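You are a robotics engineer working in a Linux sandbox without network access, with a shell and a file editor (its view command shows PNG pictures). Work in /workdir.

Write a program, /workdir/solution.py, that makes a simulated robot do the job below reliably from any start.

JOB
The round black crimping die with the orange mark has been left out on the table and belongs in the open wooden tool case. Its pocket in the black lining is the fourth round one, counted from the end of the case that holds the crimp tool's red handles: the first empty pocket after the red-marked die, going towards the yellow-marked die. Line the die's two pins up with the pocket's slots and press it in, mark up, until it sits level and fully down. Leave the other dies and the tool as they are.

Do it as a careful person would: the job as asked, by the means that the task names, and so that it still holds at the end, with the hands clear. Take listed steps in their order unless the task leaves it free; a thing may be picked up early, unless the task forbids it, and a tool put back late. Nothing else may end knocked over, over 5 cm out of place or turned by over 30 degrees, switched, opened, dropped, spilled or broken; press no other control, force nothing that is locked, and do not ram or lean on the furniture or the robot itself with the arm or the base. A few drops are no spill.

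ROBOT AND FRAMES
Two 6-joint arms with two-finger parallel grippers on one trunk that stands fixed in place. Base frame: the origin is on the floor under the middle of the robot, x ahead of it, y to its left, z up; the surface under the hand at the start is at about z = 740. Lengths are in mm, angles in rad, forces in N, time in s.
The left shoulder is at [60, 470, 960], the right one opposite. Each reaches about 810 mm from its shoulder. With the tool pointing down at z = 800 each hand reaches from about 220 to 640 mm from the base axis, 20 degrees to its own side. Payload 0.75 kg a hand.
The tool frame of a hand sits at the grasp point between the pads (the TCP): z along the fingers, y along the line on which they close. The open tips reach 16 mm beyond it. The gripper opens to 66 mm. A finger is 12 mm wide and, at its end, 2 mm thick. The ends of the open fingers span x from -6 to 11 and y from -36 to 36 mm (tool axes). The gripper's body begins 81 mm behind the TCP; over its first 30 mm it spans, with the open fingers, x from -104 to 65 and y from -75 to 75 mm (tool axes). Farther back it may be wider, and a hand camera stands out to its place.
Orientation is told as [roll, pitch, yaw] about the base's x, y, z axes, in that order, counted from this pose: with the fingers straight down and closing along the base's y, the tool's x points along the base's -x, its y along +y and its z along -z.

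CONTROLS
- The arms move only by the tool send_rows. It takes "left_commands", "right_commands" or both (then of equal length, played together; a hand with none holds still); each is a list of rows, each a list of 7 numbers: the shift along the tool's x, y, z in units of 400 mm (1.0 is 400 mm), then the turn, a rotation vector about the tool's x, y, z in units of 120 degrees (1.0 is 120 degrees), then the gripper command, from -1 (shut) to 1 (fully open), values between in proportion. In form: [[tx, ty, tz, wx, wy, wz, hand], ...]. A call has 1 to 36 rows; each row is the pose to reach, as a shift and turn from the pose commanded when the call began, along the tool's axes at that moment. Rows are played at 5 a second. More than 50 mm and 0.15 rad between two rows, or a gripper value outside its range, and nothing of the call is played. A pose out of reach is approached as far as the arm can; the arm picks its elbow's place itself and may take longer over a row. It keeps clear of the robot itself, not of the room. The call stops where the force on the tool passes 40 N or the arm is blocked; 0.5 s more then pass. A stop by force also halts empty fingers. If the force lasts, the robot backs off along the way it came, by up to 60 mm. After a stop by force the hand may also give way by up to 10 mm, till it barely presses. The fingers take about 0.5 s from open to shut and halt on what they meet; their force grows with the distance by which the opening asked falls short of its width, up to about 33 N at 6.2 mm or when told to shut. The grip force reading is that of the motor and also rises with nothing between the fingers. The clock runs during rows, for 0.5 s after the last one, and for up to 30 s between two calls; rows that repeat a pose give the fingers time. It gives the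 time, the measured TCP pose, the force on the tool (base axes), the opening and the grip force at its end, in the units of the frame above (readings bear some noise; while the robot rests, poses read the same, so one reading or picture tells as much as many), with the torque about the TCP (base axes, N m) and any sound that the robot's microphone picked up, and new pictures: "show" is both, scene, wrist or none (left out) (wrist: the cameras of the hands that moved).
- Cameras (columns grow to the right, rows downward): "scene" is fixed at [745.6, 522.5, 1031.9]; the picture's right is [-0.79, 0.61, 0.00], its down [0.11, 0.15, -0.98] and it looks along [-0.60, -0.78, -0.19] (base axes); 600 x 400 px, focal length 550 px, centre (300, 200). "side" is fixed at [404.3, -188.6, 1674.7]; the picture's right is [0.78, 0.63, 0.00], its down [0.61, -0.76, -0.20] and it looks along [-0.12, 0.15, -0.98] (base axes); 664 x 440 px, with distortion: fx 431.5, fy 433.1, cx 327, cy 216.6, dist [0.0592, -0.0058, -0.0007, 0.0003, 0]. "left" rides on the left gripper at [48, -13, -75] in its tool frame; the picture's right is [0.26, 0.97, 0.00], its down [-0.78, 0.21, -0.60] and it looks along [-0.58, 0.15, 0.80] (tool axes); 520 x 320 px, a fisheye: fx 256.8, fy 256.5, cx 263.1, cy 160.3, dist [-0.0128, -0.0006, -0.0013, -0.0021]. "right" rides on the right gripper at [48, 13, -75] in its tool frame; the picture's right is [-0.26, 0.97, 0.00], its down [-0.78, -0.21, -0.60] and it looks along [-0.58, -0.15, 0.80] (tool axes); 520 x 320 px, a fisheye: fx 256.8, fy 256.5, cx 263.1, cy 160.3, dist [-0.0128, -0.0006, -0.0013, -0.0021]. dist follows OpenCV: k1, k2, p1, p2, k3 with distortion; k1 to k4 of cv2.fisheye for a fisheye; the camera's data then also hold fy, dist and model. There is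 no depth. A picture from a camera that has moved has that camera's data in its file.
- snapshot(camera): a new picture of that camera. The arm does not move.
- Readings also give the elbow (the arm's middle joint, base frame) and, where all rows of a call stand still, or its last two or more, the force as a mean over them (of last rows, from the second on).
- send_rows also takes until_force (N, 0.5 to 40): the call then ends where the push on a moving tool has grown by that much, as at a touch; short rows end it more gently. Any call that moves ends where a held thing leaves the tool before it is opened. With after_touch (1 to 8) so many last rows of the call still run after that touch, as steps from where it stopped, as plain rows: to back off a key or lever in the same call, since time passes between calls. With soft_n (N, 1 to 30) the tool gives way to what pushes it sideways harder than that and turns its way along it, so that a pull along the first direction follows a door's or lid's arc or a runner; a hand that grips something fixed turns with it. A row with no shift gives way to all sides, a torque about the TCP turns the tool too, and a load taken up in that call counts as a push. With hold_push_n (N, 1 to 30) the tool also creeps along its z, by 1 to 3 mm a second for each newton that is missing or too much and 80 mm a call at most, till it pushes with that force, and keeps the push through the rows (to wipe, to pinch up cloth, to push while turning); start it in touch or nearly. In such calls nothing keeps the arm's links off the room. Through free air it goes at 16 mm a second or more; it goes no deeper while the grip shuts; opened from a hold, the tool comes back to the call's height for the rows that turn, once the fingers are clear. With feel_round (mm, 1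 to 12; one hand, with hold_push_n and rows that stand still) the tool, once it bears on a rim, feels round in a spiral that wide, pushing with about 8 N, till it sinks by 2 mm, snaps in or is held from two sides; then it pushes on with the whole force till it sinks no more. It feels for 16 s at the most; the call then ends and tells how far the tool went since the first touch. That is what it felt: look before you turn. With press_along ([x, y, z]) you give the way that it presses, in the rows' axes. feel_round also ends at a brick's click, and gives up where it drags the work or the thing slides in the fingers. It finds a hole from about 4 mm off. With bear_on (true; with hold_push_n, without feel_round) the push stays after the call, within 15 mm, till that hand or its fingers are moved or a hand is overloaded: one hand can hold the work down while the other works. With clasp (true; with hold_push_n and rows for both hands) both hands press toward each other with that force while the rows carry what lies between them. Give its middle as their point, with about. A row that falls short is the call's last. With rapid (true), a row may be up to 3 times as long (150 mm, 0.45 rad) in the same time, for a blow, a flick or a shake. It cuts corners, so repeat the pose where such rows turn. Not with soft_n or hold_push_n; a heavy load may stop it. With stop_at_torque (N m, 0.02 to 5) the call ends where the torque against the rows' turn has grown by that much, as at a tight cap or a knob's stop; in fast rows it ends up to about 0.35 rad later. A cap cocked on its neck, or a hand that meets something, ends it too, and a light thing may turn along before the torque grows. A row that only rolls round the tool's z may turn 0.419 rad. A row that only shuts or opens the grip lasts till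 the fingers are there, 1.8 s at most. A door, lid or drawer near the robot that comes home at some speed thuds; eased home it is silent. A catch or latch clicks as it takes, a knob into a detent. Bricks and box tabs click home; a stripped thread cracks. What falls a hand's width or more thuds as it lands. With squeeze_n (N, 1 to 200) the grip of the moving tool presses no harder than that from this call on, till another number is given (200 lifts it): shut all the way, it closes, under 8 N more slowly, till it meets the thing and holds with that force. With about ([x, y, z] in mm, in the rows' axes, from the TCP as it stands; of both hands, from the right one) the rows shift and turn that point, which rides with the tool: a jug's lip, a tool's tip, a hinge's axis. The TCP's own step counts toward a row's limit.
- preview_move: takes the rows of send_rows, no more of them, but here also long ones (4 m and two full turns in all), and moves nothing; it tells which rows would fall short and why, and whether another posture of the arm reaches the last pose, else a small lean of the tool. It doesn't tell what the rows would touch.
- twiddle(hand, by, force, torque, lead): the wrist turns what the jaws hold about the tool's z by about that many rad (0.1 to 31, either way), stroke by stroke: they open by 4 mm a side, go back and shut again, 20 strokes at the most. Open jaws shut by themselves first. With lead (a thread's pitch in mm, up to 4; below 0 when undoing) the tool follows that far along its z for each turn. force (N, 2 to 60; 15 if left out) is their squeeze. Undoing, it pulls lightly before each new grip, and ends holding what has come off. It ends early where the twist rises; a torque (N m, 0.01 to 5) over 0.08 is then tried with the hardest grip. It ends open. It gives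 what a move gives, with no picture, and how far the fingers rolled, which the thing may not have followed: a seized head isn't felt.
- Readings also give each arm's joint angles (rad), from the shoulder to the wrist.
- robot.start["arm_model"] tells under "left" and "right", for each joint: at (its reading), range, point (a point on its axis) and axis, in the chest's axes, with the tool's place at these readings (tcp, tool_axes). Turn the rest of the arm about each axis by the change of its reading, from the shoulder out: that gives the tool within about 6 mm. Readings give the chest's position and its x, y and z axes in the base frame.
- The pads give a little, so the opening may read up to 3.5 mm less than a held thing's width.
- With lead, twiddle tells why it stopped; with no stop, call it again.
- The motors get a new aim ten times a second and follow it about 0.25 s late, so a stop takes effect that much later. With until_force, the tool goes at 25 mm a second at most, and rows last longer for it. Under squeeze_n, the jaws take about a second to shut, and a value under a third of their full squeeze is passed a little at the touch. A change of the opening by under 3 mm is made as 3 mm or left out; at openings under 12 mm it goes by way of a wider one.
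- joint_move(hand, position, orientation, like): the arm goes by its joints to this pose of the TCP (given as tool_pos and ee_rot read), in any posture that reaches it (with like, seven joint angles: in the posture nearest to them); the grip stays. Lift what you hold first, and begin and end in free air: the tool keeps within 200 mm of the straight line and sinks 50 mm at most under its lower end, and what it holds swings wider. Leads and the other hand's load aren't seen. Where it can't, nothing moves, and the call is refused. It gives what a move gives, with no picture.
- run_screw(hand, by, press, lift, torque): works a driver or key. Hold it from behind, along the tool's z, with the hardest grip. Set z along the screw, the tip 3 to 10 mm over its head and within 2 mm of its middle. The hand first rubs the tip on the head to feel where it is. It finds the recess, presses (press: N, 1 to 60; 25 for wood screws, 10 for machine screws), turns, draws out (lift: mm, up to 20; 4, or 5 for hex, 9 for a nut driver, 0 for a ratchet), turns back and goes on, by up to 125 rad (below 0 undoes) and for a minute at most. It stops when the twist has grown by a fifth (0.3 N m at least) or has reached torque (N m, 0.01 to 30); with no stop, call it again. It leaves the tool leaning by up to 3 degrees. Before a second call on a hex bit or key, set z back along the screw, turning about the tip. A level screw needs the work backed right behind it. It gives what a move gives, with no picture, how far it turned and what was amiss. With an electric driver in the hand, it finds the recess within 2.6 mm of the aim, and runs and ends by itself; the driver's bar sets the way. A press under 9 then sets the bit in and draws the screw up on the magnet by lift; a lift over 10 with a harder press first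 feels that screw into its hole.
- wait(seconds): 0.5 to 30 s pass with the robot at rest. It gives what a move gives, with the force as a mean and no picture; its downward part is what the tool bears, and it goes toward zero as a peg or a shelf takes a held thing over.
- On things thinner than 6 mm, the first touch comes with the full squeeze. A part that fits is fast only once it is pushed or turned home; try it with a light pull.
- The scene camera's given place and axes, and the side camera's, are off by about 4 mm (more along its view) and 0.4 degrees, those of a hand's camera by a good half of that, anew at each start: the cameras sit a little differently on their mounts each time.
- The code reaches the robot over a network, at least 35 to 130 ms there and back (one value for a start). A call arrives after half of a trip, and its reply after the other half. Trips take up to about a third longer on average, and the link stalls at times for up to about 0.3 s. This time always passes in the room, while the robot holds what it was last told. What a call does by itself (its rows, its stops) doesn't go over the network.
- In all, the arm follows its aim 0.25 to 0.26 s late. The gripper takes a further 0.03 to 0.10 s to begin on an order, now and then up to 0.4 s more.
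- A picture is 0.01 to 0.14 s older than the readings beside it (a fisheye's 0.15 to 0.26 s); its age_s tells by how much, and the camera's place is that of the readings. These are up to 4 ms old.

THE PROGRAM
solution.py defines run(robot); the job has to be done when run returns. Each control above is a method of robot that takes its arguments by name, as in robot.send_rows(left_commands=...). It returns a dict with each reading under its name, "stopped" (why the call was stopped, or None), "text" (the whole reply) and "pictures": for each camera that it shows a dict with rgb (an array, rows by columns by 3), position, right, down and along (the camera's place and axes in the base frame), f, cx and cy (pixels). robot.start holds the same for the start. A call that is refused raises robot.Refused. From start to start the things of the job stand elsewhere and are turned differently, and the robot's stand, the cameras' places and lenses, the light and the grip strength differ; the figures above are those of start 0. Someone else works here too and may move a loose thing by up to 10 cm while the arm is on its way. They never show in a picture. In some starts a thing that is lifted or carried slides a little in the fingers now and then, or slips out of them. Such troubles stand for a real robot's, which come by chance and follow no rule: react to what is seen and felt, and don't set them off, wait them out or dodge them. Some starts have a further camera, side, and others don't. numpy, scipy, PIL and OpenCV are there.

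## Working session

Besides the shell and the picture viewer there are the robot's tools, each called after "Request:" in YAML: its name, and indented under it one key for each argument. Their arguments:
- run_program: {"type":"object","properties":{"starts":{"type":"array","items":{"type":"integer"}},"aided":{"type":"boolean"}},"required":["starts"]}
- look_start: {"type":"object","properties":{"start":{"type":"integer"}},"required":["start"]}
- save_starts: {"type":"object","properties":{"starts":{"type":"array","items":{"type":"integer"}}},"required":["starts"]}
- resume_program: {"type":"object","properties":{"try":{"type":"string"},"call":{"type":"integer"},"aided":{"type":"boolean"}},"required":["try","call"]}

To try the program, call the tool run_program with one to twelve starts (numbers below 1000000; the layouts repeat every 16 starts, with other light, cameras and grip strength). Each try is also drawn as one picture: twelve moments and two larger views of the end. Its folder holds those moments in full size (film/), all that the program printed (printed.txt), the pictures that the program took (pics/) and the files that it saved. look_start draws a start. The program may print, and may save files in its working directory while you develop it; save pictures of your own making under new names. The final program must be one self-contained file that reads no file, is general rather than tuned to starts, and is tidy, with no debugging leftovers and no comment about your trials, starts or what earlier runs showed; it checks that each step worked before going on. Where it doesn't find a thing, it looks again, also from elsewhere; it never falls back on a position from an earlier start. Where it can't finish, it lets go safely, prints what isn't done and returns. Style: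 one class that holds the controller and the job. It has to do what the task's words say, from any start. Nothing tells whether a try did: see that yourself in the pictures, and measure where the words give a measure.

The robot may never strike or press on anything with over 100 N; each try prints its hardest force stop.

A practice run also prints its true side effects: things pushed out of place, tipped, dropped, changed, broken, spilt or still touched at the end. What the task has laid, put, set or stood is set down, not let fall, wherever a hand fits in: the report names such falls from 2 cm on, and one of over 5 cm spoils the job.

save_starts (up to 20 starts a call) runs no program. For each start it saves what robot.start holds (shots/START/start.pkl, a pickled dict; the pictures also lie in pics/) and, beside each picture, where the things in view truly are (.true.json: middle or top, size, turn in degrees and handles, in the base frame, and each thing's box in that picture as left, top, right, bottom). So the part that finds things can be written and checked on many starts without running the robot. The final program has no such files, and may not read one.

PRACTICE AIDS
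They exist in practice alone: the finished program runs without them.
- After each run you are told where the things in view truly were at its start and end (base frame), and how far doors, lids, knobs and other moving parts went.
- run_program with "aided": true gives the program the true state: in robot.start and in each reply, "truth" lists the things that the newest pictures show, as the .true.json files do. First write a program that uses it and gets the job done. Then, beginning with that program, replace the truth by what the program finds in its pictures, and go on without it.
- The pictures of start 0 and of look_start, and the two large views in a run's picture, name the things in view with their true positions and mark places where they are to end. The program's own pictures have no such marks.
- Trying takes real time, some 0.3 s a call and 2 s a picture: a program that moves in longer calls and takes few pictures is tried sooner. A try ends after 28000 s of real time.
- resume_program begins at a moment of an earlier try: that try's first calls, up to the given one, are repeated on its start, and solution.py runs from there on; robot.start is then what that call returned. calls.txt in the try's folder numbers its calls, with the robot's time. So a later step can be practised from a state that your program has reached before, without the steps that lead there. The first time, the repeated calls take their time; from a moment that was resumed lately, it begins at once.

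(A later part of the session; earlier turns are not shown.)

```bash
cd /workdir && cat src/b_vision.py
```

```text
    # ---- seeing

    def make_view(self, hand, picture):
        """A picture with its lens, its camera's pose as read and the pixels that can be used."""
        rgb = np.asarray(picture['rgb'], np.float32)
        tool = self.tool(hand)
        view = SimpleNamespace(
            hand=hand, rgb=rgb, tool=tool, camera=tool @ self.mount[hand], opening=self.opening(hand),
            channels=[rgb.mean(2), rgb[..., 0] - rgb[..., 2]],
            focal=np.float32([picture['f'], picture['fy']]),
            centre=np.float32([picture['cx'], picture['cy']]), dist=[float(k) for k in picture['dist']])
        view.free = np.zeros(rgb.shape[:2], np.uint8)
        cv2.circle(view.free, tuple(int(c) for c in view.centre), int(0.98 * picture['f']), 1, -1)
        view.free[:3] = view.free[-3:] = view.free[:, :3] = view.free[:, -3:] = 0
        fingers = [np.array(corners) * [1, side, 1] + [0, side * view.opening / 2, 0]
                   for corners in FINGER_SOLIDS for side in (1, -1)]
        return self.without(view, tool, fingers, 3 if hand in self.calibrated else 10)

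    @staticmethod
    def without(view, placed, solids, margin=3):
        """The view with these convex solids masked out."""
        free = view.free.copy()
        for corners in solids:
            hull = cv2.convexHull(project(view, carry(placed, corners)).astype(np.int32))
            cv2.fillPoly(free, [hull], 0)
            cv2.polylines(free, [hull], True, 0, 2 * margin)
        return SimpleNamespace(**{**vars(view), 'free': free})

    @staticmethod
    def likeness(view, model, guess, steps, pivot, blur):
        """How well the model's colours match the view, for each step away from the guess."""
        points, wanted = model
        image = np.dstack([tones(cv2.GaussianBlur(view.rgb, (0, 0), blur)), view.free]).astype(np.float32)
        arms = (carry(guess, points) - pivot).astype(np.float32)
        scores = []
        for part in np.array_split(steps, len(steps) // 2000 + 1):
            turns = Rotation.from_rotvec(part[:, 3:]).as_matrix().astype(np.float32)
            placed = arms @ turns.transpose(0, 2, 1) + (pivot + part[:, None, :3]).astype(np.float32)
            seen = sample(image, project(view, placed))
            weight = (seen[..., 3] > 0.99).astype(np.float32)
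            count = weight.sum(1) + 1e-3
            seen = seen[..., :3] * weight[..., None]
            seen_sum, wanted_sum = seen.sum(1), weight @ wanted
            both = np.einsum('ijk,jk->i', seen, wanted) - (seen_sum * wanted_sum).sum(1) / count
            seen_power = np.einsum('ijk,ijk->i', seen, seen) - (seen_sum ** 2).sum(1) / count
            wanted_power = weight @ (wanted ** 2).sum(1) - (wanted_sum ** 2).sum(1) / count
            match = both / np.sqrt((seen_power + count + 20) * (wanted_power + 20))
            scores.append(match * (count / len(points)) ** 0.2)
        return np.concatenate(scores)

    def search(self, view, model, guess, sigma, pivot=None, draws=1500):
        """The pose near the guess whose colours match best, and its score."""
        pivot = guess[:3, 3] if pivot is None else pivot
        steps = self.random.normal(size=(draws, 6)) * sigma
        for blur in (3.0, 2.5, 2.0, 1.5, 1.2, 1.0, 1.0):
            scores = self.likeness(view, model, guess, steps, pivot, blur)
            scores -= 0.003 * ((steps / sigma) ** 2).sum(1)
            best = steps[np.argsort(-scores)[:30]]
            scatter = np.cov(best.T) * 0.7 + np.diag((0.04 * sigma) ** 2)
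            steps = best[self.random.integers(0, 20, 500)]
            steps = np.vstack([best, steps + self.random.multivariate_normal(np.zeros(6), scatter, 500)])
        return nudged(guess, best[0], pivot), scores.max()

    def sweep(self, view, model, middle, reach, pitch, yaws, blur):
        """The best few level poses on a grid round the middle, well apart from one another."""
        offsets = np.arange(-reach, reach + 1, pitch)
        places = np.array(list(product(offsets, offsets, [0.0])))
        places = places[sample(view.free, project(view, places + middle)[None], cv2.INTER_NEAREST)[0] > 0]
        steps = np.array([(*place, 0, 0, yaw) for place in places for yaw in yaws]).reshape(-1, 6)
        if not len(steps):
            return []
        scores = self.likeness(view, model, pose(middle), steps, middle, blur)
        found = []
        while len(found) < 4 and scores.max() > 0.25:
            best = steps[scores.argmax()]
            found.append(pose(middle + best[:3], best[3:]))
            scores[np.linalg.norm(steps[:, :2] - best[:2], axis=1) < 30] = 0
        return found

    @staticmethod
    def measure_edges(view, placed, edges, reach):
        """For each model edge point in view: the nearest clear edge across it, and its weight."""
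        points = carry(placed, edges[:, :3])
        pixels = project(view, points)
        along = project(view, points + 0.1 * edges[:, 3:6] @ placed[:3, :3].T) - pixels
        along /= np.linalg.norm(along, axis=1, keepdims=True) + 1e-9
        across = along[:, ::-1] * [-1, 1]
        offsets = np.arange(-reach - 1, reach + 1.01, 0.25)
        line = pixels[:, None] + across[:, None] * offsets[:, None]
        profile = np.zeros(line.shape[:2])
        for number, channel in enumerate(view.channels):
            values = sum(sample(channel, line + along[:, None] * side, cv2.INTER_CUBIC) for side in (-1, 0, 1))
            profile += values / 3 * (edges[:, 6:] == number)
        slope = profile[:, 4:] - profile[:, :-4]
        offsets = offsets[2:-2]
        peak = (slope * (1 - 0.4 * (offsets / (reach + 0.5)) ** 2))[:, 2:-2].argmax(1) + 2
        before, top, after = (slope[np.arange(len(edges)), peak + k] for k in (-2, 0, 2))
        shift = 0.25 * (before - after) / np.minimum(before - 2 * top + after, -1e-6)
        found = pixels + across * (offsets[peak] + np.clip(shift, -0.5, 0.5))[:, None]
        weight = np.clip(top / 12, 0, 1) * (top > 1.5) * (top >= np.maximum(before, after))
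        free = sample(view.free, pixels[None], cv2.INTER_NEAREST)[0] > 0
        return edges[free, :3], found[free], across[free], weight[free]

    def refine(self, views, outline, guess, sigma, reaches, pivot=None):
        """Fit a model's edges to the views; gives the pose, the share that fits and the errors."""
        pivot = guess[:3, 3] if pivot is None else pivot
        prior = np.diag(1 / np.r_[sigma, 0.25] ** 2)
        state = np.zeros(7)
        for reach in reaches:
            placed = nudged(guess, state[:6], pivot)
            measured = [self.measure_edges(view, placed, outline(view, placed), reach) for view in views]
            weight = np.concatenate([m[3] for m in measured])

            def misses(values):
                moved = nudged(guess, values[:6], pivot)
                gaps = [((project(view, carry(moved, points)) - found) * across).sum(1)
                        for view, (points, found, across, _) in zip(views, measured)]
                # Bright areas bleed into dark ones, so all edges share a small offset.
                return np.concatenate(gaps) - 0.25 - values[6]

            slopes = np.stack([(misses(state + step) - misses(state)) / 1e-4 for step in np.eye(7) * 1e-4], 1)
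            for _ in range(4):
                miss = misses(state)
                trust = weight / (1 + (miss / (0.25 * reach)) ** 2) / 0.5 ** 2
                normal = slopes.T @ (slopes * trust[:, None]) + prior
                state -= np.linalg.solve(normal, slopes.T @ (trust * miss) + prior @ state)
        fits = (np.abs(misses(state)) < 0.8) & (weight > 0)
        return SimpleNamespace(pose=nudged(guess, state[:6], pivot), count=fits.sum(),
                               share=fits.sum() / max(len(fits), 1),
                               error=np.sqrt(np.diag(np.linalg.inv(normal)))[:6])

    def calibrate(self, view):
        """Correct the place of a hand's camera by where its own open fingers appear."""
        rows = []
        for side in (1, -1):
            for start, end, count in FINGER_EDGES:
                ends = np.array([start, end]) * [1, side, 1] + [0, side * view.opening / 2, 0]
                rows.append(edge(*ends[::side], count))
        edges = np.vstack(rows)
        mount = self.mount[view.hand]
        own = SimpleNamespace(**{**vars(view), 'camera': mount, 'free': np.ones_like(view.free)})
        shifts = np.array(list(product(np.arange(-7, 7.1, 0.5), np.arange(-7, 7.1, 0.5), range(-7, 8))))
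        pixels = project(own, edges[:, :3] + shifts[:, None])
        along = project(own, edges[:, :3] + edges[:, 3:6]) - project(own, edges[:, :3])
        across = 2 * along[:, ::-1] * [-1, 1] / np.linalg.norm(along, axis=1, keepdims=True)
        image = np.log(cv2.GaussianBlur(view.channels[0], (0, 0), 1) + 15)
        contrast = np.clip(sample(image, pixels + across) - sample(image, pixels - across), -0.2, 0.6)
        fit = self.refine([own], lambda *_: edges, pose(shifts[contrast.mean(1).argmax()]),
                          spread(2, 2, 0.1, 0.1), (3, 2, 2), mount[:3, 3])
        if fit.share < 0.75 or fit.error[:3].max() > 0.7:
            return False
        self.mount[view.hand] = inverse(fit.pose) @ mount
        self.calibrated.add(view.hand)
        return True

    @staticmethod
    def case_outline(view, placed):
        return np.vstack([CASE_EDGES] + case_walls(carry(inverse(placed), view.camera[:3, 3])))

    @staticmethod
    def die_silhouette(view, placed):
        """The die's outline against a bright ground, with the edges on its top."""
        pixels = [project(view, carry(placed, corners)).astype(np.float32) for corners in DIE_SOLIDS]
        hulls = [cv2.convexHull(p, clockwise=True, returnPoints=False)[:, 0] for p in pixels]
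        rows = []
        for number, (corners, hull) in enumerate(zip(DIE_SOLIDS, hulls)):
            others = [pixels[k][hulls[k]] for k in range(len(hulls)) if k != number]
            for a, b in zip(hull, np.roll(hull, -1)):
                count = int(np.linalg.norm(pixels[number][a] - pixels[number][b]) / 2.5) + 1
                side = edge(corners[a], corners[b], 2 * count + 1)[1::2]
                rows += [row for row, at in zip(side, project(view, carry(placed, side[:, :3])))
                         if all(cv2.pointPolygonTest(other, tuple(at), True) < -2 for other in others)]
        return np.vstack(rows + [DIE_TOP_EDGES])

    def fit_case(self, view, guess, sigma):
        """The case's pose in the view, or None."""
        pivot = np.r_[view.tool[:2, 3], guess[2, 3]]
        pivot = carry(guess, np.clip(carry(inverse(guess), pivot), (0, -150, 0), (60, 80, 0)))
        best = None
        for _ in range(3):
            rough, score = self.search(view, CASE_PATCHES, guess, sigma, pivot)
            fit = self.refine([view], self.case_outline, rough, spread(5, 8, 4, 3), (6, 4, 3, 2, 1.5), pivot)
            fit.score = score
            if score > 0.55 and fit.count > 50 and (best is None or fit.share > best.share):
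                best = fit
            if best is not None and best.share > 0.7:
                break
        return best if best is not None and best.share > 0.4 else None

    @staticmethod
    def hue_at(view, placed, point):
        """Hue in degrees at a point of a model, or None where it is hidden or colourless."""
        pixel = project(view, carry(placed, point))[None, None]
        hue, saturation, _ = cv2.cvtColor(sample(view.rgb, pixel) / 255, cv2.COLOR_RGB2HSV)[0, 0]
        if saturation < 0.25 or not sample(view.free, pixel, cv2.INTER_NEAREST)[0, 0]:
            return None
        return (hue + 180) % 360 - 180

    def is_orange(self, view, die):
        hue = self.hue_at(view, die, (*DIE_MARK, DIE_HEIGHT))
        return hue is not None and 14 < hue < 44

    def fit_die_on_table(self, view, guess, sigma):
        """The pose of the die against the bright table, or None."""
        options = [self.search(view, DIE_ON_TABLE_PATCHES, guess @ flat(0, 0, 0, turn), sigma, draws=800)
                   for turn in (0, np.pi)]
        rough, score = max(options, key=lambda option: option[1])
        rough = flat(*rough[:3, 3], heading(rough))
        fit = self.refine([view], self.die_silhouette, rough, np.r_[10, 10, 10, sigma[3:5], 0.2], (5, 3, 2, 1.5))
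        fit.score = score
        return fit if score > 0.55 and fit.share > 0.5 and self.is_orange(view, fit.pose) else None


    def fit_die_top(self, views, guess, sigma):
        """The pose of the die by its mark and the two holes in its top, or None."""
        rough, score = self.search(views[0], DIE_PATCHES, guess, sigma, draws=800)
        fit = self.refine(views, lambda *_: DIE_TOP_EDGES, rough, sigma, (4, 3, 2, 1.5))
        self.say('  top', 'share %.2f n %d score %.2f' % (fit.share, fit.count, score), desc(fit.pose), fit.error[:3].round(2).tolist(), np.degrees(fit.error[3:]))
        good = score > 0.6 and fit.share > 0.6 and fit.count > 15 and self.is_orange(views[0], fit.pose)
        return fit if good else None
```

```bash
cd /workdir && cat src/c_arm.py
```

```text
    # ---- moving

    def opening(self, hand):
        return self.reading[hand + '_opening']

    def read_pose(self, hand):
        placed = pose(self.reading[hand + '_tool_pos'])
        placed[:3, :3] = Rotation.from_euler('xyz', self.reading[hand + '_ee_rot']).as_matrix() @ DOWN[:3, :3]
        return placed

    def tool(self, hand):
        """The tool's pose, with its lean and height put right by what its camera saw."""
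        return nudged(self.read_pose(hand), self.arms[hand].error)

    def level(self, view, seen, height):
        """Learn the hand's error from a thing that truly lies level at this height; gives its pose."""
        arm = self.arms[view.hand]
        turn = np.cross(seen[:3, 2], (0, 0, 1))
        step = np.r_[0, 0, 0, turn * np.arcsin(np.linalg.norm(turn)) / (np.linalg.norm(turn) + 1e-12)]
        seen = nudged(seen, step, view.tool[:3, 3])
        step[2] = height - seen[2, 3]
        view.tool = nudged(view.tool, step)
        view.camera = view.tool @ self.mount[view.hand]
        arm.error = between(self.read_pose(view.hand), view.tool)
        return flat(seen[0, 3], seen[1, 3], height, heading(seen))

    @staticmethod
    def make_arm(model, chest):
        used = [0, 1, 3, 4, 5, 6]
        home = pose(np.add(model['tcp'], chest))
        home[:3, :3] = Rotation.from_matrix(np.transpose(model['tool_axes'])).as_matrix()
        axes, points = np.array(model['axis'])[used], np.array(model['point'])[used] + chest
        angles = np.array(model['at'])[used]
        return SimpleNamespace(
            used=used, home=home, at=angles, limits=np.array(model['range'])[used], points=points,
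            axes=axes / np.linalg.norm(axes, axis=1, keepdims=True), shoulder=points[1],
            wrist=carry(inverse(home), points[4]),
            span=np.linalg.norm(points[2] - points[1]) + np.linalg.norm(points[4] - points[2]),
            aim=home, sag=np.zeros(6), error=np.zeros(6), grip=MAX_OPENING)

    @staticmethod
    def forward(arm, angles):
        """The tool's pose at these joint angles, and its Jacobian."""
        turns = Rotation.from_rotvec(arm.axes * (angles - arm.at)[:, None]).as_matrix()
        turned, shift, axes, points = np.eye(3), np.zeros(3), [], []
        for turn, axis, point in zip(turns, arm.axes, arm.points):
            axes.append(turned @ axis)
            points.append(turned @ point + shift)
            shift = shift + turned @ (point - turn @ point)
            turned = turned @ turn
        placed = np.vstack([np.c_[turned, shift], [0, 0, 0, 1]]) @ arm.home
        return placed, np.vstack([np.cross(axes, placed[:3, 3] - np.array(points)).T, np.transpose(axes)])

    def solve(self, arm, target, angles):
        """The joint angles near the given ones that bring the tool to the target, or None."""
        scale = np.r_[1, 1, 1, 200, 200, 200]
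        for _ in range(60):
            placed, jacobian = self.forward(arm, angles)
            miss, jacobian = between(placed, target) * scale, jacobian * scale[:, None]
            if np.abs(miss).max() < 0.01:
                return angles
            step = np.linalg.solve(jacobian.T @ jacobian + np.eye(6), jacobian.T @ miss)
            angles = angles + step * min(1, 0.25 / np.abs(step).max())
        return None

    def angles(self, hand):
        arm = self.arms[hand]
        read = np.array(self.reading[hand + '_joint angles'])[arm.used]
        exact = self.solve(arm, self.read_pose(hand), read)
        return read if exact is None else exact

    def stretch(self, hand, target):
        """How far the wrist stays short of the arm's full span with the tool at the target."""
        arm = self.arms[hand]
        return arm.span - np.linalg.norm(carry(nudged(target, -arm.error), arm.wrist) - arm.shoulder)

    def posture(self, hand, target, spare=SPARE):
        """Joint angles for the target, well inside the arm's range, or None."""
        arm = self.arms[hand]
        if self.stretch(hand, target) < spare:
            return None
        target = nudged(target, -arm.error)
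        seed = arm.at.copy()
        turn = between(arm.home, flat(0, 0, 0, heading(target @ DOWN)) @ DOWN)[5]
        seed[5] += turn * np.sign(arm.axes[5, 2])
        angles = self.solve(arm, target, seed)
        if angles is None:
            return None
        angles[5] = (angles[5] + np.pi) % (2 * np.pi) - np.pi
        inside = np.all((angles > arm.limits[:, 0] + 0.1) & (angles < arm.limits[:, 1] - 0.1))
        return angles if inside and angles[4] > 0.12 and abs(angles[3]) < 1.6 else None

    def leaned(self, hand, target, spare=SPARE):
        """The target, leaned towards the shoulder as far as is needed to reach it."""
        outwards = target[:3, 3] - self.arms[hand].shoulder
        axis = np.cross(outwards, (0, 0, 1)) / np.hypot(*outwards[:2])
        for angle in np.radians(np.arange(0, 50, 2)):
            tried = nudged(target, np.r_[0, 0, 0, axis * angle])
            if self.stretch(hand, tried) >= spare:
                return tried
        raise Trouble('the %s hand cannot reach that far' % hand)

    def send(self, hand, aims, **options):
        """Play commanded poses; gives why the robot stopped, or None."""
        arm = self.arms[hand]
        for first in range(0, len(aims), 20):
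            part = aims[first:first + 20]
            steps = [between(np.eye(4), inverse(arm.aim) @ aim) / ROW_UNITS for aim in part]
            rows = [[*map(float, step), 2 * arm.grip / MAX_OPENING - 1] for step in steps]
            self.reading = self.robot.send_rows(**{hand + '_commands': rows}, **options)
            arm.aim = part[-1]
            if self.reading['stopped']:
                arm.aim = self.forward(arm, self.angles(hand) + arm.sag)[0]
                return self.reading['stopped']
        return None

    def follow(self, hand, path, free=True):
        """Go through these joint angles, leading each joint by what its friction holds back."""
        arm = self.arms[hand]
        last = self.angles(hand)
        commanded = self.solve(arm, arm.aim, last)
        lead = np.zeros(6) if commanded is None else commanded - last
        aims, sense, origin = [], np.zeros(6), last
        for angles in path:
            moved = np.abs(angles - origin) > 0.001
            sense = np.where(moved, np.sign(angles - origin), sense)
            origin = np.where(moved, angles, origin)
            wanted = np.where(moved, arm.sag + sense * DEAD_BAND, lead)
            if abs(wanted[1] - lead[1]) > 0.5 * DEAD_BAND[1]:
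                aims.append(self.forward(arm, last + wanted)[0])
            lead, last = wanted, angles
            aims.append(self.forward(arm, angles + lead)[0])
        before = self.angles(hand)
        stopped = self.send(hand, aims + aims[-1:])
        if free and not stopped:
            now = self.angles(hand)
            ran = (now - before) * sense > 0.004
            arm.sag += ran * SAG_GAIN * (last + lead - now - sense * DEAD_BAND - arm.sag)
        return stopped

    def line(self, hand, angles, target, pace):
        """Joint angles that take the tool straight to the target at pace mm a row, or None."""
        arm = self.arms[hand]
        start = self.forward(arm, angles)[0]
        step = between(start, nudged(target, -arm.error))
        count = int(max(np.linalg.norm(step[:3]) / pace, np.linalg.norm(step[3:]) / min(0.1, 0.008 * pace))) + 1
        path = []
        for share in np.arange(1, count + 1) / count:
            angles = self.solve(arm, nudged(start, share * step), angles)
            if angles is None:
                return None
            path.append(angles)
        return path

    def move(self, hand, target, pace=25.0, free=True):
        """Bring the tool to the target on a straight line; gives whether it ran without a stop."""
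        path = self.line(hand, self.angles(hand), target, pace)
        if path is None:
            raise Trouble('the %s hand cannot reach that pose' % hand)
        stopped = self.follow(hand, path, free)
        self.check_hold(hand)
        if stopped and self.stretch(hand, self.tool(hand)) > 2 * SPARE:
            raise Trouble('the %s hand was stopped' % hand)
        return not stopped

    def settle(self, hand, target, pace=25.0, within=3.0, tries=3):
        """Move, and correct until the tool reads within so many mm of the target."""
        for _ in range(tries):
            self.move(hand, target, pace)
            miss = np.linalg.norm(between(self.tool(hand), target)[:3])
            if miss < within:
                return
        if miss > within + 12:
            raise Trouble('the %s hand did not get to its place' % hand)

    def travel(self, hand, target, height, pace=25.0):
        """Rise to the height, cross over and come down to the target."""
        here = self.tool(hand)
        if here[2, 3] < height - 8:
            self.settle(hand, self.leaned(hand, raised(here, height - here[2, 3]), 15), pace / 2, 10.0)
        if target[2, 3] < height - 8:
            self.settle(hand, self.leaned(hand, raised(target, height - target[2, 3])), pace, 10.0)
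        self.settle(hand, target, pace, 6.0)

    def park(self, hand):
        self.travel(hand, flat(330, 380 if hand == 'left' else -330, 1020) @ DOWN, LINING_Z + 100)

    def set_grip(self, hand, opening):
        arm = self.arms[hand]
        if arm.grip != opening:
            arm.grip = opening
            self.send(hand, [arm.aim] * 4)

    def check_hold(self, hand):
        if hand in self.held and not -5 < self.opening(hand) - grip_width(inverse(self.held[hand])) < 1.5:
            raise Trouble('the %s hand has lost its hold on the die' % hand)

    def look(self, hand):
        return self.make_view(hand, self.robot.snapshot(camera=hand)['pictures'][hand])
```

```bash
cd /workdir && cat src/d_job.py
```

```text
    # ---- finding

    def see_case(self, hand, sigma=spread(5, 5, 2, 2)):
        """Look, fix the case's pose as this hand sees it, and give the view in the case frame."""
        view = masked = self.look(hand)
        if hand in self.held:
            masked = self.without(view, view.tool @ self.held[hand], DIE_SOLIDS)
        elif self.last_seen is not None:
            masked = self.without(view, self.case[hand] @ self.last_seen, DIE_SOLIDS)
        fit = self.fit_case(masked, self.case[hand], sigma) or self.fit_case(masked, self.case[hand], 2.5 * sigma)
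        if fit is None:
            self.case_known = False
            raise Trouble('the case is not where it was')
        self.case[hand] = self.level(view, fit.pose, LINING_Z)
        view.tool = inverse(self.case[hand]) @ view.tool
        view.camera = view.tool @ self.mount[hand]
        self.say('case', hand, desc(self.case[hand]), 'share %.2f n %d score %.2f' % (fit.share, fit.count, fit.score), 'err', np.degrees(self.arms[hand].error[3:5]), self.arms[hand].error[2].round(1), 'tip', carry(view.tool, TIP))
        return view

    def hover(self, hand, x, y, height, yaw=0.0, lean=0.0):
        """Bring the open hand over this place of the case frame."""
        target = self.leaned(hand, self.case[hand] @ flat(x, y, 0) @ grasp(yaw, lean, height))
        self.travel(hand, target, LINING_Z + min(height + TIP[2], 80))
        self.set_grip(hand, MAX_OPENING)

    def find_case(self):
        """Find the case from above with the left hand, then look at it closely with each hand."""
        self.park('right')
        for place in (None, (340, 100), (380, 200), (400, 20)):
            if place:
                self.travel('left', flat(*place, TABLE_Z + 280) @ DOWN, TABLE_Z + 280)
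            view = self.look('left')
            guesses = self.sweep(view, CASE_PATCHES, np.array([450, 100, LINING_Z]), 260, 13,
                                 np.radians(np.arange(-40, 41, 8)), 3)
            fit = guesses and self.fit_case(view, guesses[0], spread(10, 10, 3, 4))
            if fit and fit.share > 0.7:
                break
        else:
            raise Trouble('the case is not to be seen')
        self.case['left'] = self.level(view, fit.pose, LINING_Z)
        for y in (-40, -10, -70):
            # From here the fingers stand out against the white sheet in the lid.
            if 'left' not in self.calibrated:
                self.hover('left', 0, y, 140, lean=0.5)
                self.calibrate(self.look('left'))
        self.say('mount', self.mount['left'][:3, 3], self.calibrated)
        self.hover('left', 0, -40, 70)
        self.see_case('left', spread(8, 8, 3, 3))
        self.park('left')
        self.case['right'] = self.case['left']
        for y in (-330, -370, -300):
            if 'right' not in self.calibrated:
                self.hover('right', 40, y, 70)
                self.calibrate(self.look('right'))
        self.say('mount', self.mount['right'][:3, 3], self.calibrated)
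        self.hover('right', STRIP_X - 10, STRIP_YS[0], 70, yaw=0.8)
        self.see_case('right', spread(14, 10, 3, 4))
        self.case_known = True

    def see_die_on_table(self, guess, sigma=spread(5, 5, 2, 4)):
        """The die's pose on the table as the right hand sees it."""
        view = self.look('right')
        fit = self.fit_die_on_table(view, guess, sigma)
        if fit is None:
            raise Trouble('the die is not where it was')
        die = self.level(view, fit.pose, TABLE_Z)
        self.say('die', desc(die), 'share %.2f n %d score %.2f' % (fit.share, fit.count, fit.score), 'err', np.degrees(self.arms['right'].error[3:5]), self.arms['right'].error[2].round(1), 'tip', carry(inverse(die) @ view.tool, TIP))
        return die

    def find_die_on_table(self):
        """Look for the die over the table beside the case; gives its pose, or None."""
        for x, y in ((90, -360), (50, -290), (50, -440), (150, -310), (130, -400), (0, -360)):
            self.hover('right', x, y, 150)
            view = self.look('right')
            middle = np.r_[view.tool[:2, 3], TABLE_Z]
            for guess in self.sweep(view, DIE_ON_TABLE_PATCHES, middle, 210, 6, np.radians(np.arange(0, 360, 30)), 2):
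                fit = self.fit_die_on_table(view, guess, spread(5, 8, 2, 15))
                if fit is not None:
                    self.say('found', desc(fit.pose), fit.score, fit.share)
                    return flat(*fit.pose[:2, 3], TABLE_Z, heading(fit.pose))
        return None

    def see_die_in_case(self, hand, guess):
        """The pose of the die that lies in the case, as this hand sees it."""
        guess = inverse(self.case[hand]) @ guess
        fit = self.fit_die_top([self.see_case(hand)], guess, spread(3, 0.05, 0.05, 4))
        if fit is None:
            raise Trouble('the die is not where it was')
        self.last_seen = fit.pose
        return self.case[hand] @ fit.pose

    def spot_die(self, view):
        """The die's rough pose in a view of the case, or None."""
        middle = np.r_[view.tool[:2, 3], 0]
        for guess in self.sweep(view, DIE_PATCHES, middle, 90, 3, np.radians(np.arange(0, 360, 30)), 2):
            fit = self.fit_die_top([view], guess, spread(3, 4, 5, 15))
            if fit is not None:
                return fit.pose
        return None

    def find_die_in_case(self):
        """Look for the die in the case and measure its pose from two sides; None if it is not there."""
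        for x, y in (self.last_seen[:2, 3], (10, -40), (10, -150), (10, 70), (70, -120), (70, 20)):
            self.hover('left', x, y, 60)
            die = self.spot_die(self.see_case('left', spread(8, 8, 3, 3)))
            if die is None:
                continue
            self.last_seen, views = die, []
            for shift in (-22, 38):
                self.hover('left', die[0, 3] - 5, die[1, 3] + shift, 40)
                views.append(self.see_case('left'))
            fit = self.fit_die_top(views, die, spread(3, 4, 6, 6))
            if fit is not None:
                self.last_seen = fit.pose
                return fit.pose
        return None

    # ---- planning

    def can_work(self, hand, target):
        return is_clear(inverse(self.case[hand]) @ target) and self.posture(hand, target) is not None

    def left_grip(self, die):
        """The least leaning grip by the flats that reaches the die (case frame) and then the pocket."""
        side = 0.0 if -2.0 < heading(die) <= np.pi - 2.0 else np.pi
        height = max(5.5, 2 - die[2, 3])
        for lean in np.radians(np.arange(0, 31, 2)):
            grip = grasp(side, lean, height)
            if all(self.stretch('left', self.case['left'] @ place) > SPARE
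                   for place in (die @ grip, grasp(0, lean, 0))):
                return grip, lean
        return None, None

    def plan_relay(self, die):
        """A grip for the right hand and the tool's pose (case frame) for setting the die down."""
        case, sides = self.case['right'], np.radians([0, 90, 180, 270])
        picks = [(side, lean) for side in sides for lean in np.radians(np.arange(0, 43, 3))
                 if -1.3 < heading(die @ flat(0, 0, 0, side)) < 2.0
                 and self.can_work('right', die @ grasp(side, lean, 4))]
        options = []
        for y, yaw, side in product(STRIP_YS, np.radians(np.arange(10, 101, 10)), sides):
            spot = flat(STRIP_X, y, 0, yaw - side)
            left_lean = self.left_grip(spot)[1]
            if left_lean is None or abs(spot[1, 0]) < 0.6:
                continue
            turn = abs(heading(die @ flat(0, 0, 0, side)) - 0.35)
            options += [(lean ** 2 + 2 * left_lean ** 2 + 0.05 * turn ** 2 + 0.0005 * y, side, lean, spot)
                        for picked, lean in picks if picked == side
                        and self.stretch('right', case @ spot @ grasp(side, lean, 4)) > SPARE]
        # Failing that, the die is first set down nearer on the table, turned to suit.
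        options += [(10 + lean - yaw, side, lean, flat(60, -330, TABLE_Z - LINING_Z, yaw - side))
                    for side, lean in picks for yaw in (1.4, 0.9, 0.4)]
        for _, side, lean, spot in sorted(options, key=lambda option: option[0]):
            grip = grasp(side, lean, 4)
            start, end = raised(die @ grip, 18), raised(case @ self.before_wall(spot) @ grip, 18)
            way = [nudged(start, share * between(start, end)) for share in np.linspace(0, 1, 7)]
            if all(self.can_work('right', place) for place in way + [case @ spot @ grip]):
                self.say('plan', np.degrees([side, lean, heading(die @ flat(0, 0, 0, side)), heading(spot @ flat(0, 0, 0, side))]), desc(spot))
                return grip, spot
        raise Trouble('the right hand finds no way to take the die')

    @staticmethod
    def before_wall(spot):
        """The die's place on the table from which it is lifted over the case's wall to the spot."""
        return flat(spot[0, 3], min(spot[1, 3], -275), TABLE_Z - LINING_Z, heading(spot))

    # ---- handling

    def take(self, hand, die, grip, locate):
        """Close the fingers on the die, steering by locate, which gives its pose anew."""
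        above = raised(die @ grip, 30) @ pose((0, 0, -30))
        self.travel(hand, self.leaned(hand, above, 15), max(above[2, 3], LINING_Z + 55))
        self.set_grip(hand, min(grip_width(grip) + 16, MAX_OPENING))
        die = locate(die)
        for height in (17, 0):
            for _ in range(5):
                self.settle(hand, raised(die @ grip, height), 6, 2.0, 2)
                die = locate(die)
                miss = carry(inverse(die @ grip) @ raised(self.tool(hand), -height), TIP) - TIP
                miss = np.abs(grip[:3, :3] @ miss)
                if max(miss[:2]) < 2.5 and miss[2] < (4.0 if height else 1.8):
                    break
            else:
                raise Trouble('the %s fingers do not get round the die' % hand)
        self.set_grip(hand, 0)
        self.held[hand], self.taken_at = inverse(grip), self.tool(hand)
        self.say('opening', self.opening(hand))
        self.check_hold(hand)
        del self.held[hand]
        die = locate(die)
        self.held[hand] = inverse(self.tool(hand)) @ die
        self.say('held', desc(inverse(self.held[hand])))

    def bring(self, hand, die, pace, within=3.0):
        """Move the held die to this pose of the case frame."""
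        self.settle(hand, self.leaned(hand, self.case[hand] @ die @ inverse(self.held[hand]), 18), pace, within)

    def see_held(self, hand, sigma=spread(4, 4, 2, 2)):
        """The held die's pose in the case frame, allowing for its sliding in the fingers."""
        view = self.see_case(hand, sigma)
        self.fit_die_top([view], view.tool @ self.held[hand], spread(1.5, 1.5, 3, 1))
        self.say('die in case', desc(view.tool @ self.held[hand]))
        return view.tool @ self.held[hand]

    def release(self, hand):
        self.set_grip(hand, min(grip_width(inverse(self.held.pop(hand))) + 9, MAX_OPENING))
        self.settle(hand, raised(self.tool(hand), 30), 6, 6.0)

    def relay(self, die, locate):
        """Bring the die to the lining with the right hand."""
        grip, spot = self.plan_relay(die)
        self.take('right', die, grip, locate)
        self.last_seen = spot
        if die[2, 3] < TABLE_Z + 5:
            self.settle('right', raised(self.tool('right'), 18), 5, 4.0)
            self.bring('right', raised(self.before_wall(spot), 18), 15, 5.0)
        if spot[2, 3] < 0:
            self.move('right', self.case['right'] @ raised(spot, -4) @ inverse(self.held['right']), 3, free=False)
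            self.last_seen = None
            return self.release('right')
        lift = LINING_Z + 22 - (self.tool('right') @ self.held['right'])[2, 3]
        self.settle('right', raised(self.tool('right'), lift), 8)
        self.bring('right', raised(spot, 22), 12, 5.0)
        self.see_held('right', spread(8, 6, 2, 3))
        for _ in range(4):
            self.bring('right', raised(spot, 8), 5, 2.0)
            if np.linalg.norm(between(self.see_held('right'), spot)[:2]) < 3:
                break
        for depth in (3, 6, 10):
            self.move('right', self.leaned('right', self.case['right'] @ raised(spot, -depth) @ inverse(self.held['right']), 18), 3, free=False)
            if self.see_held('right')[2, 3] < 2:
                return self.release('right')
        raise Trouble('the die does not come down on the lining')

    def insert(self, die, grip):
        """Take the die with the left hand and lower it into the pocket as far as the fingers allow."""
        self.take('left', self.case['left'] @ die, grip, lambda guess: self.see_die_in_case('left', guess))
        goal = flat(0.2, 0, 0, 0 if grip[1, 1] > 0 else np.pi)
        self.settle('left', raised(self.tool('left'), 14 - min(die[2, 3], 0)), 4)
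        if die[1, 3] < -20:
            self.bring('left', flat(STRIP_X, -8, 14, heading(die)), 10, 5.0)
        self.bring('left', raised(goal, 14), 8)
        self.see_held('left')
        self.last_seen = goal
        for _ in range(4):
            for _ in range(6):
                self.bring('left', raised(goal, 3), 3, 0.7)
                if np.linalg.norm(between(self.see_held('left'), goal)[:2]) < 0.7:
                    break
            self.move('left', self.case['left'] @ raised(goal, -8) @ inverse(self.held['left']), 2, free=False)
            if self.see_held('left')[2, 3] < -3:
                return self.release('left')
        raise Trouble('the die does not enter the pocket')

    def press(self, die):
        """Press on the middle of the die with the shut fingertips."""
        top = flat(die[0, 3], die[1, 3], die[2, 3] + DIE_HEIGHT)
        self.hover('left', *top[:2, 3], 30)
        self.set_grip('left', 0)
        for height in (12, 4, 4):
            self.settle('left', self.leaned('left', self.case['left'] @ top @ grasp(0, 0, height)), 4, 1.0)
            self.see_case('left')
        self.move('left', self.leaned('left', self.case['left'] @ top @ grasp(0, 0, -4)), 3, free=False)
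        self.see_case('left')
        self.send('left', [self.arms['left'].aim] * 20, hold_push_n=20)
        self.say(self.reading['text'])
        self.see_case('left')
        self.reading = self.robot.send_rows(left_commands=[[0, 0, -k / 40, 0, 0, 0, -1] for k in range(1, 8)])
        self.arms['left'].aim = self.read_pose('left')
        self.pressed = True

    def let_go(self):
        """Put a held die back where it was taken, and lift the open hands clear."""
        for hand in ('left', 'right'):
            held = self.held.pop(hand, None)
            if held is not None and self.opening(hand) > DIE_WIDTH - 8:
                self.travel(hand, self.taken_at, max(self.tool(hand)[2, 3], self.taken_at[2, 3] + 12), 12)
            self.set_grip(hand, min(max(self.opening(hand), DIE_WIDTH) + 9, MAX_OPENING))
            self.park(hand)
            self.set_grip(hand, MAX_OPENING)

    # ---- the job

    def __init__(self, robot):
        self.robot = robot
        self.reading = robot.start
        self.random = np.random.default_rng(0)
        self.calibrated = set()
        self.arms, self.mount, self.case, self.held = {}, {}, {}, {}
        self.case_known = self.pressed = False
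        self.last_seen = None  # the die's pose in the case frame, once it has been brought there
        self.taken_at = None
        for hand in ('left', 'right'):
            self.arms[hand] = self.make_arm(robot.start['arm_model'][hand], robot.start['chest position'])
            picture = robot.start['pictures'][hand]
            camera = pose(picture['position'])
            camera[:3, :3] = Rotation.from_matrix(
                np.transpose([picture['right'], picture['down'], picture['along']])).as_matrix()
            self.mount[hand] = inverse(self.read_pose(hand)) @ camera

    def advance(self):
        """Do the step that the die's place calls for; gives whether the job is done."""
        if not self.case_known:
            self.find_case()
        if self.last_seen is None:
            die = self.find_die_on_table()
            if die is None:
                self.last_seen = np.eye(4)
                raise Trouble('the die is not to be seen on the table')
            self.relay(die, self.see_die_on_table)
            return False
        self.park('right')
        die = self.find_die_in_case()
        if die is None:
            self.last_seen = None
            raise Trouble('the die is not to be seen in the case')
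        self.say('DIE', desc(die))
        if np.hypot(*die[:2, 3]) < 3 and abs(die[1, 0]) < 0.15 and die[2, 3] < -2.5:
            if self.pressed and die[2, 3] < 1 - POCKET_DEPTH and tilt(die) < np.radians(3):
                return True
            self.press(die)
            return False
        grip = self.left_grip(die)[0]
        if grip is None:
            self.park('left')
            self.relay(self.case['right'] @ die, lambda guess: self.see_die_in_case('right', guess))
        else:
            self.insert(die, grip)
        return False

    def do(self):
        for _ in range(6):
            try:
                if self.advance():
                    self.park('left')
                    return print('The die sits level and fully down in its pocket.')
            except Trouble as trouble:
                print('Starting the step again: %s.' % trouble)
                self.let_go()
        print('Not done: the die is not pressed home in its pocket.')


def run(robot):
    DieJob(robot).do()
```

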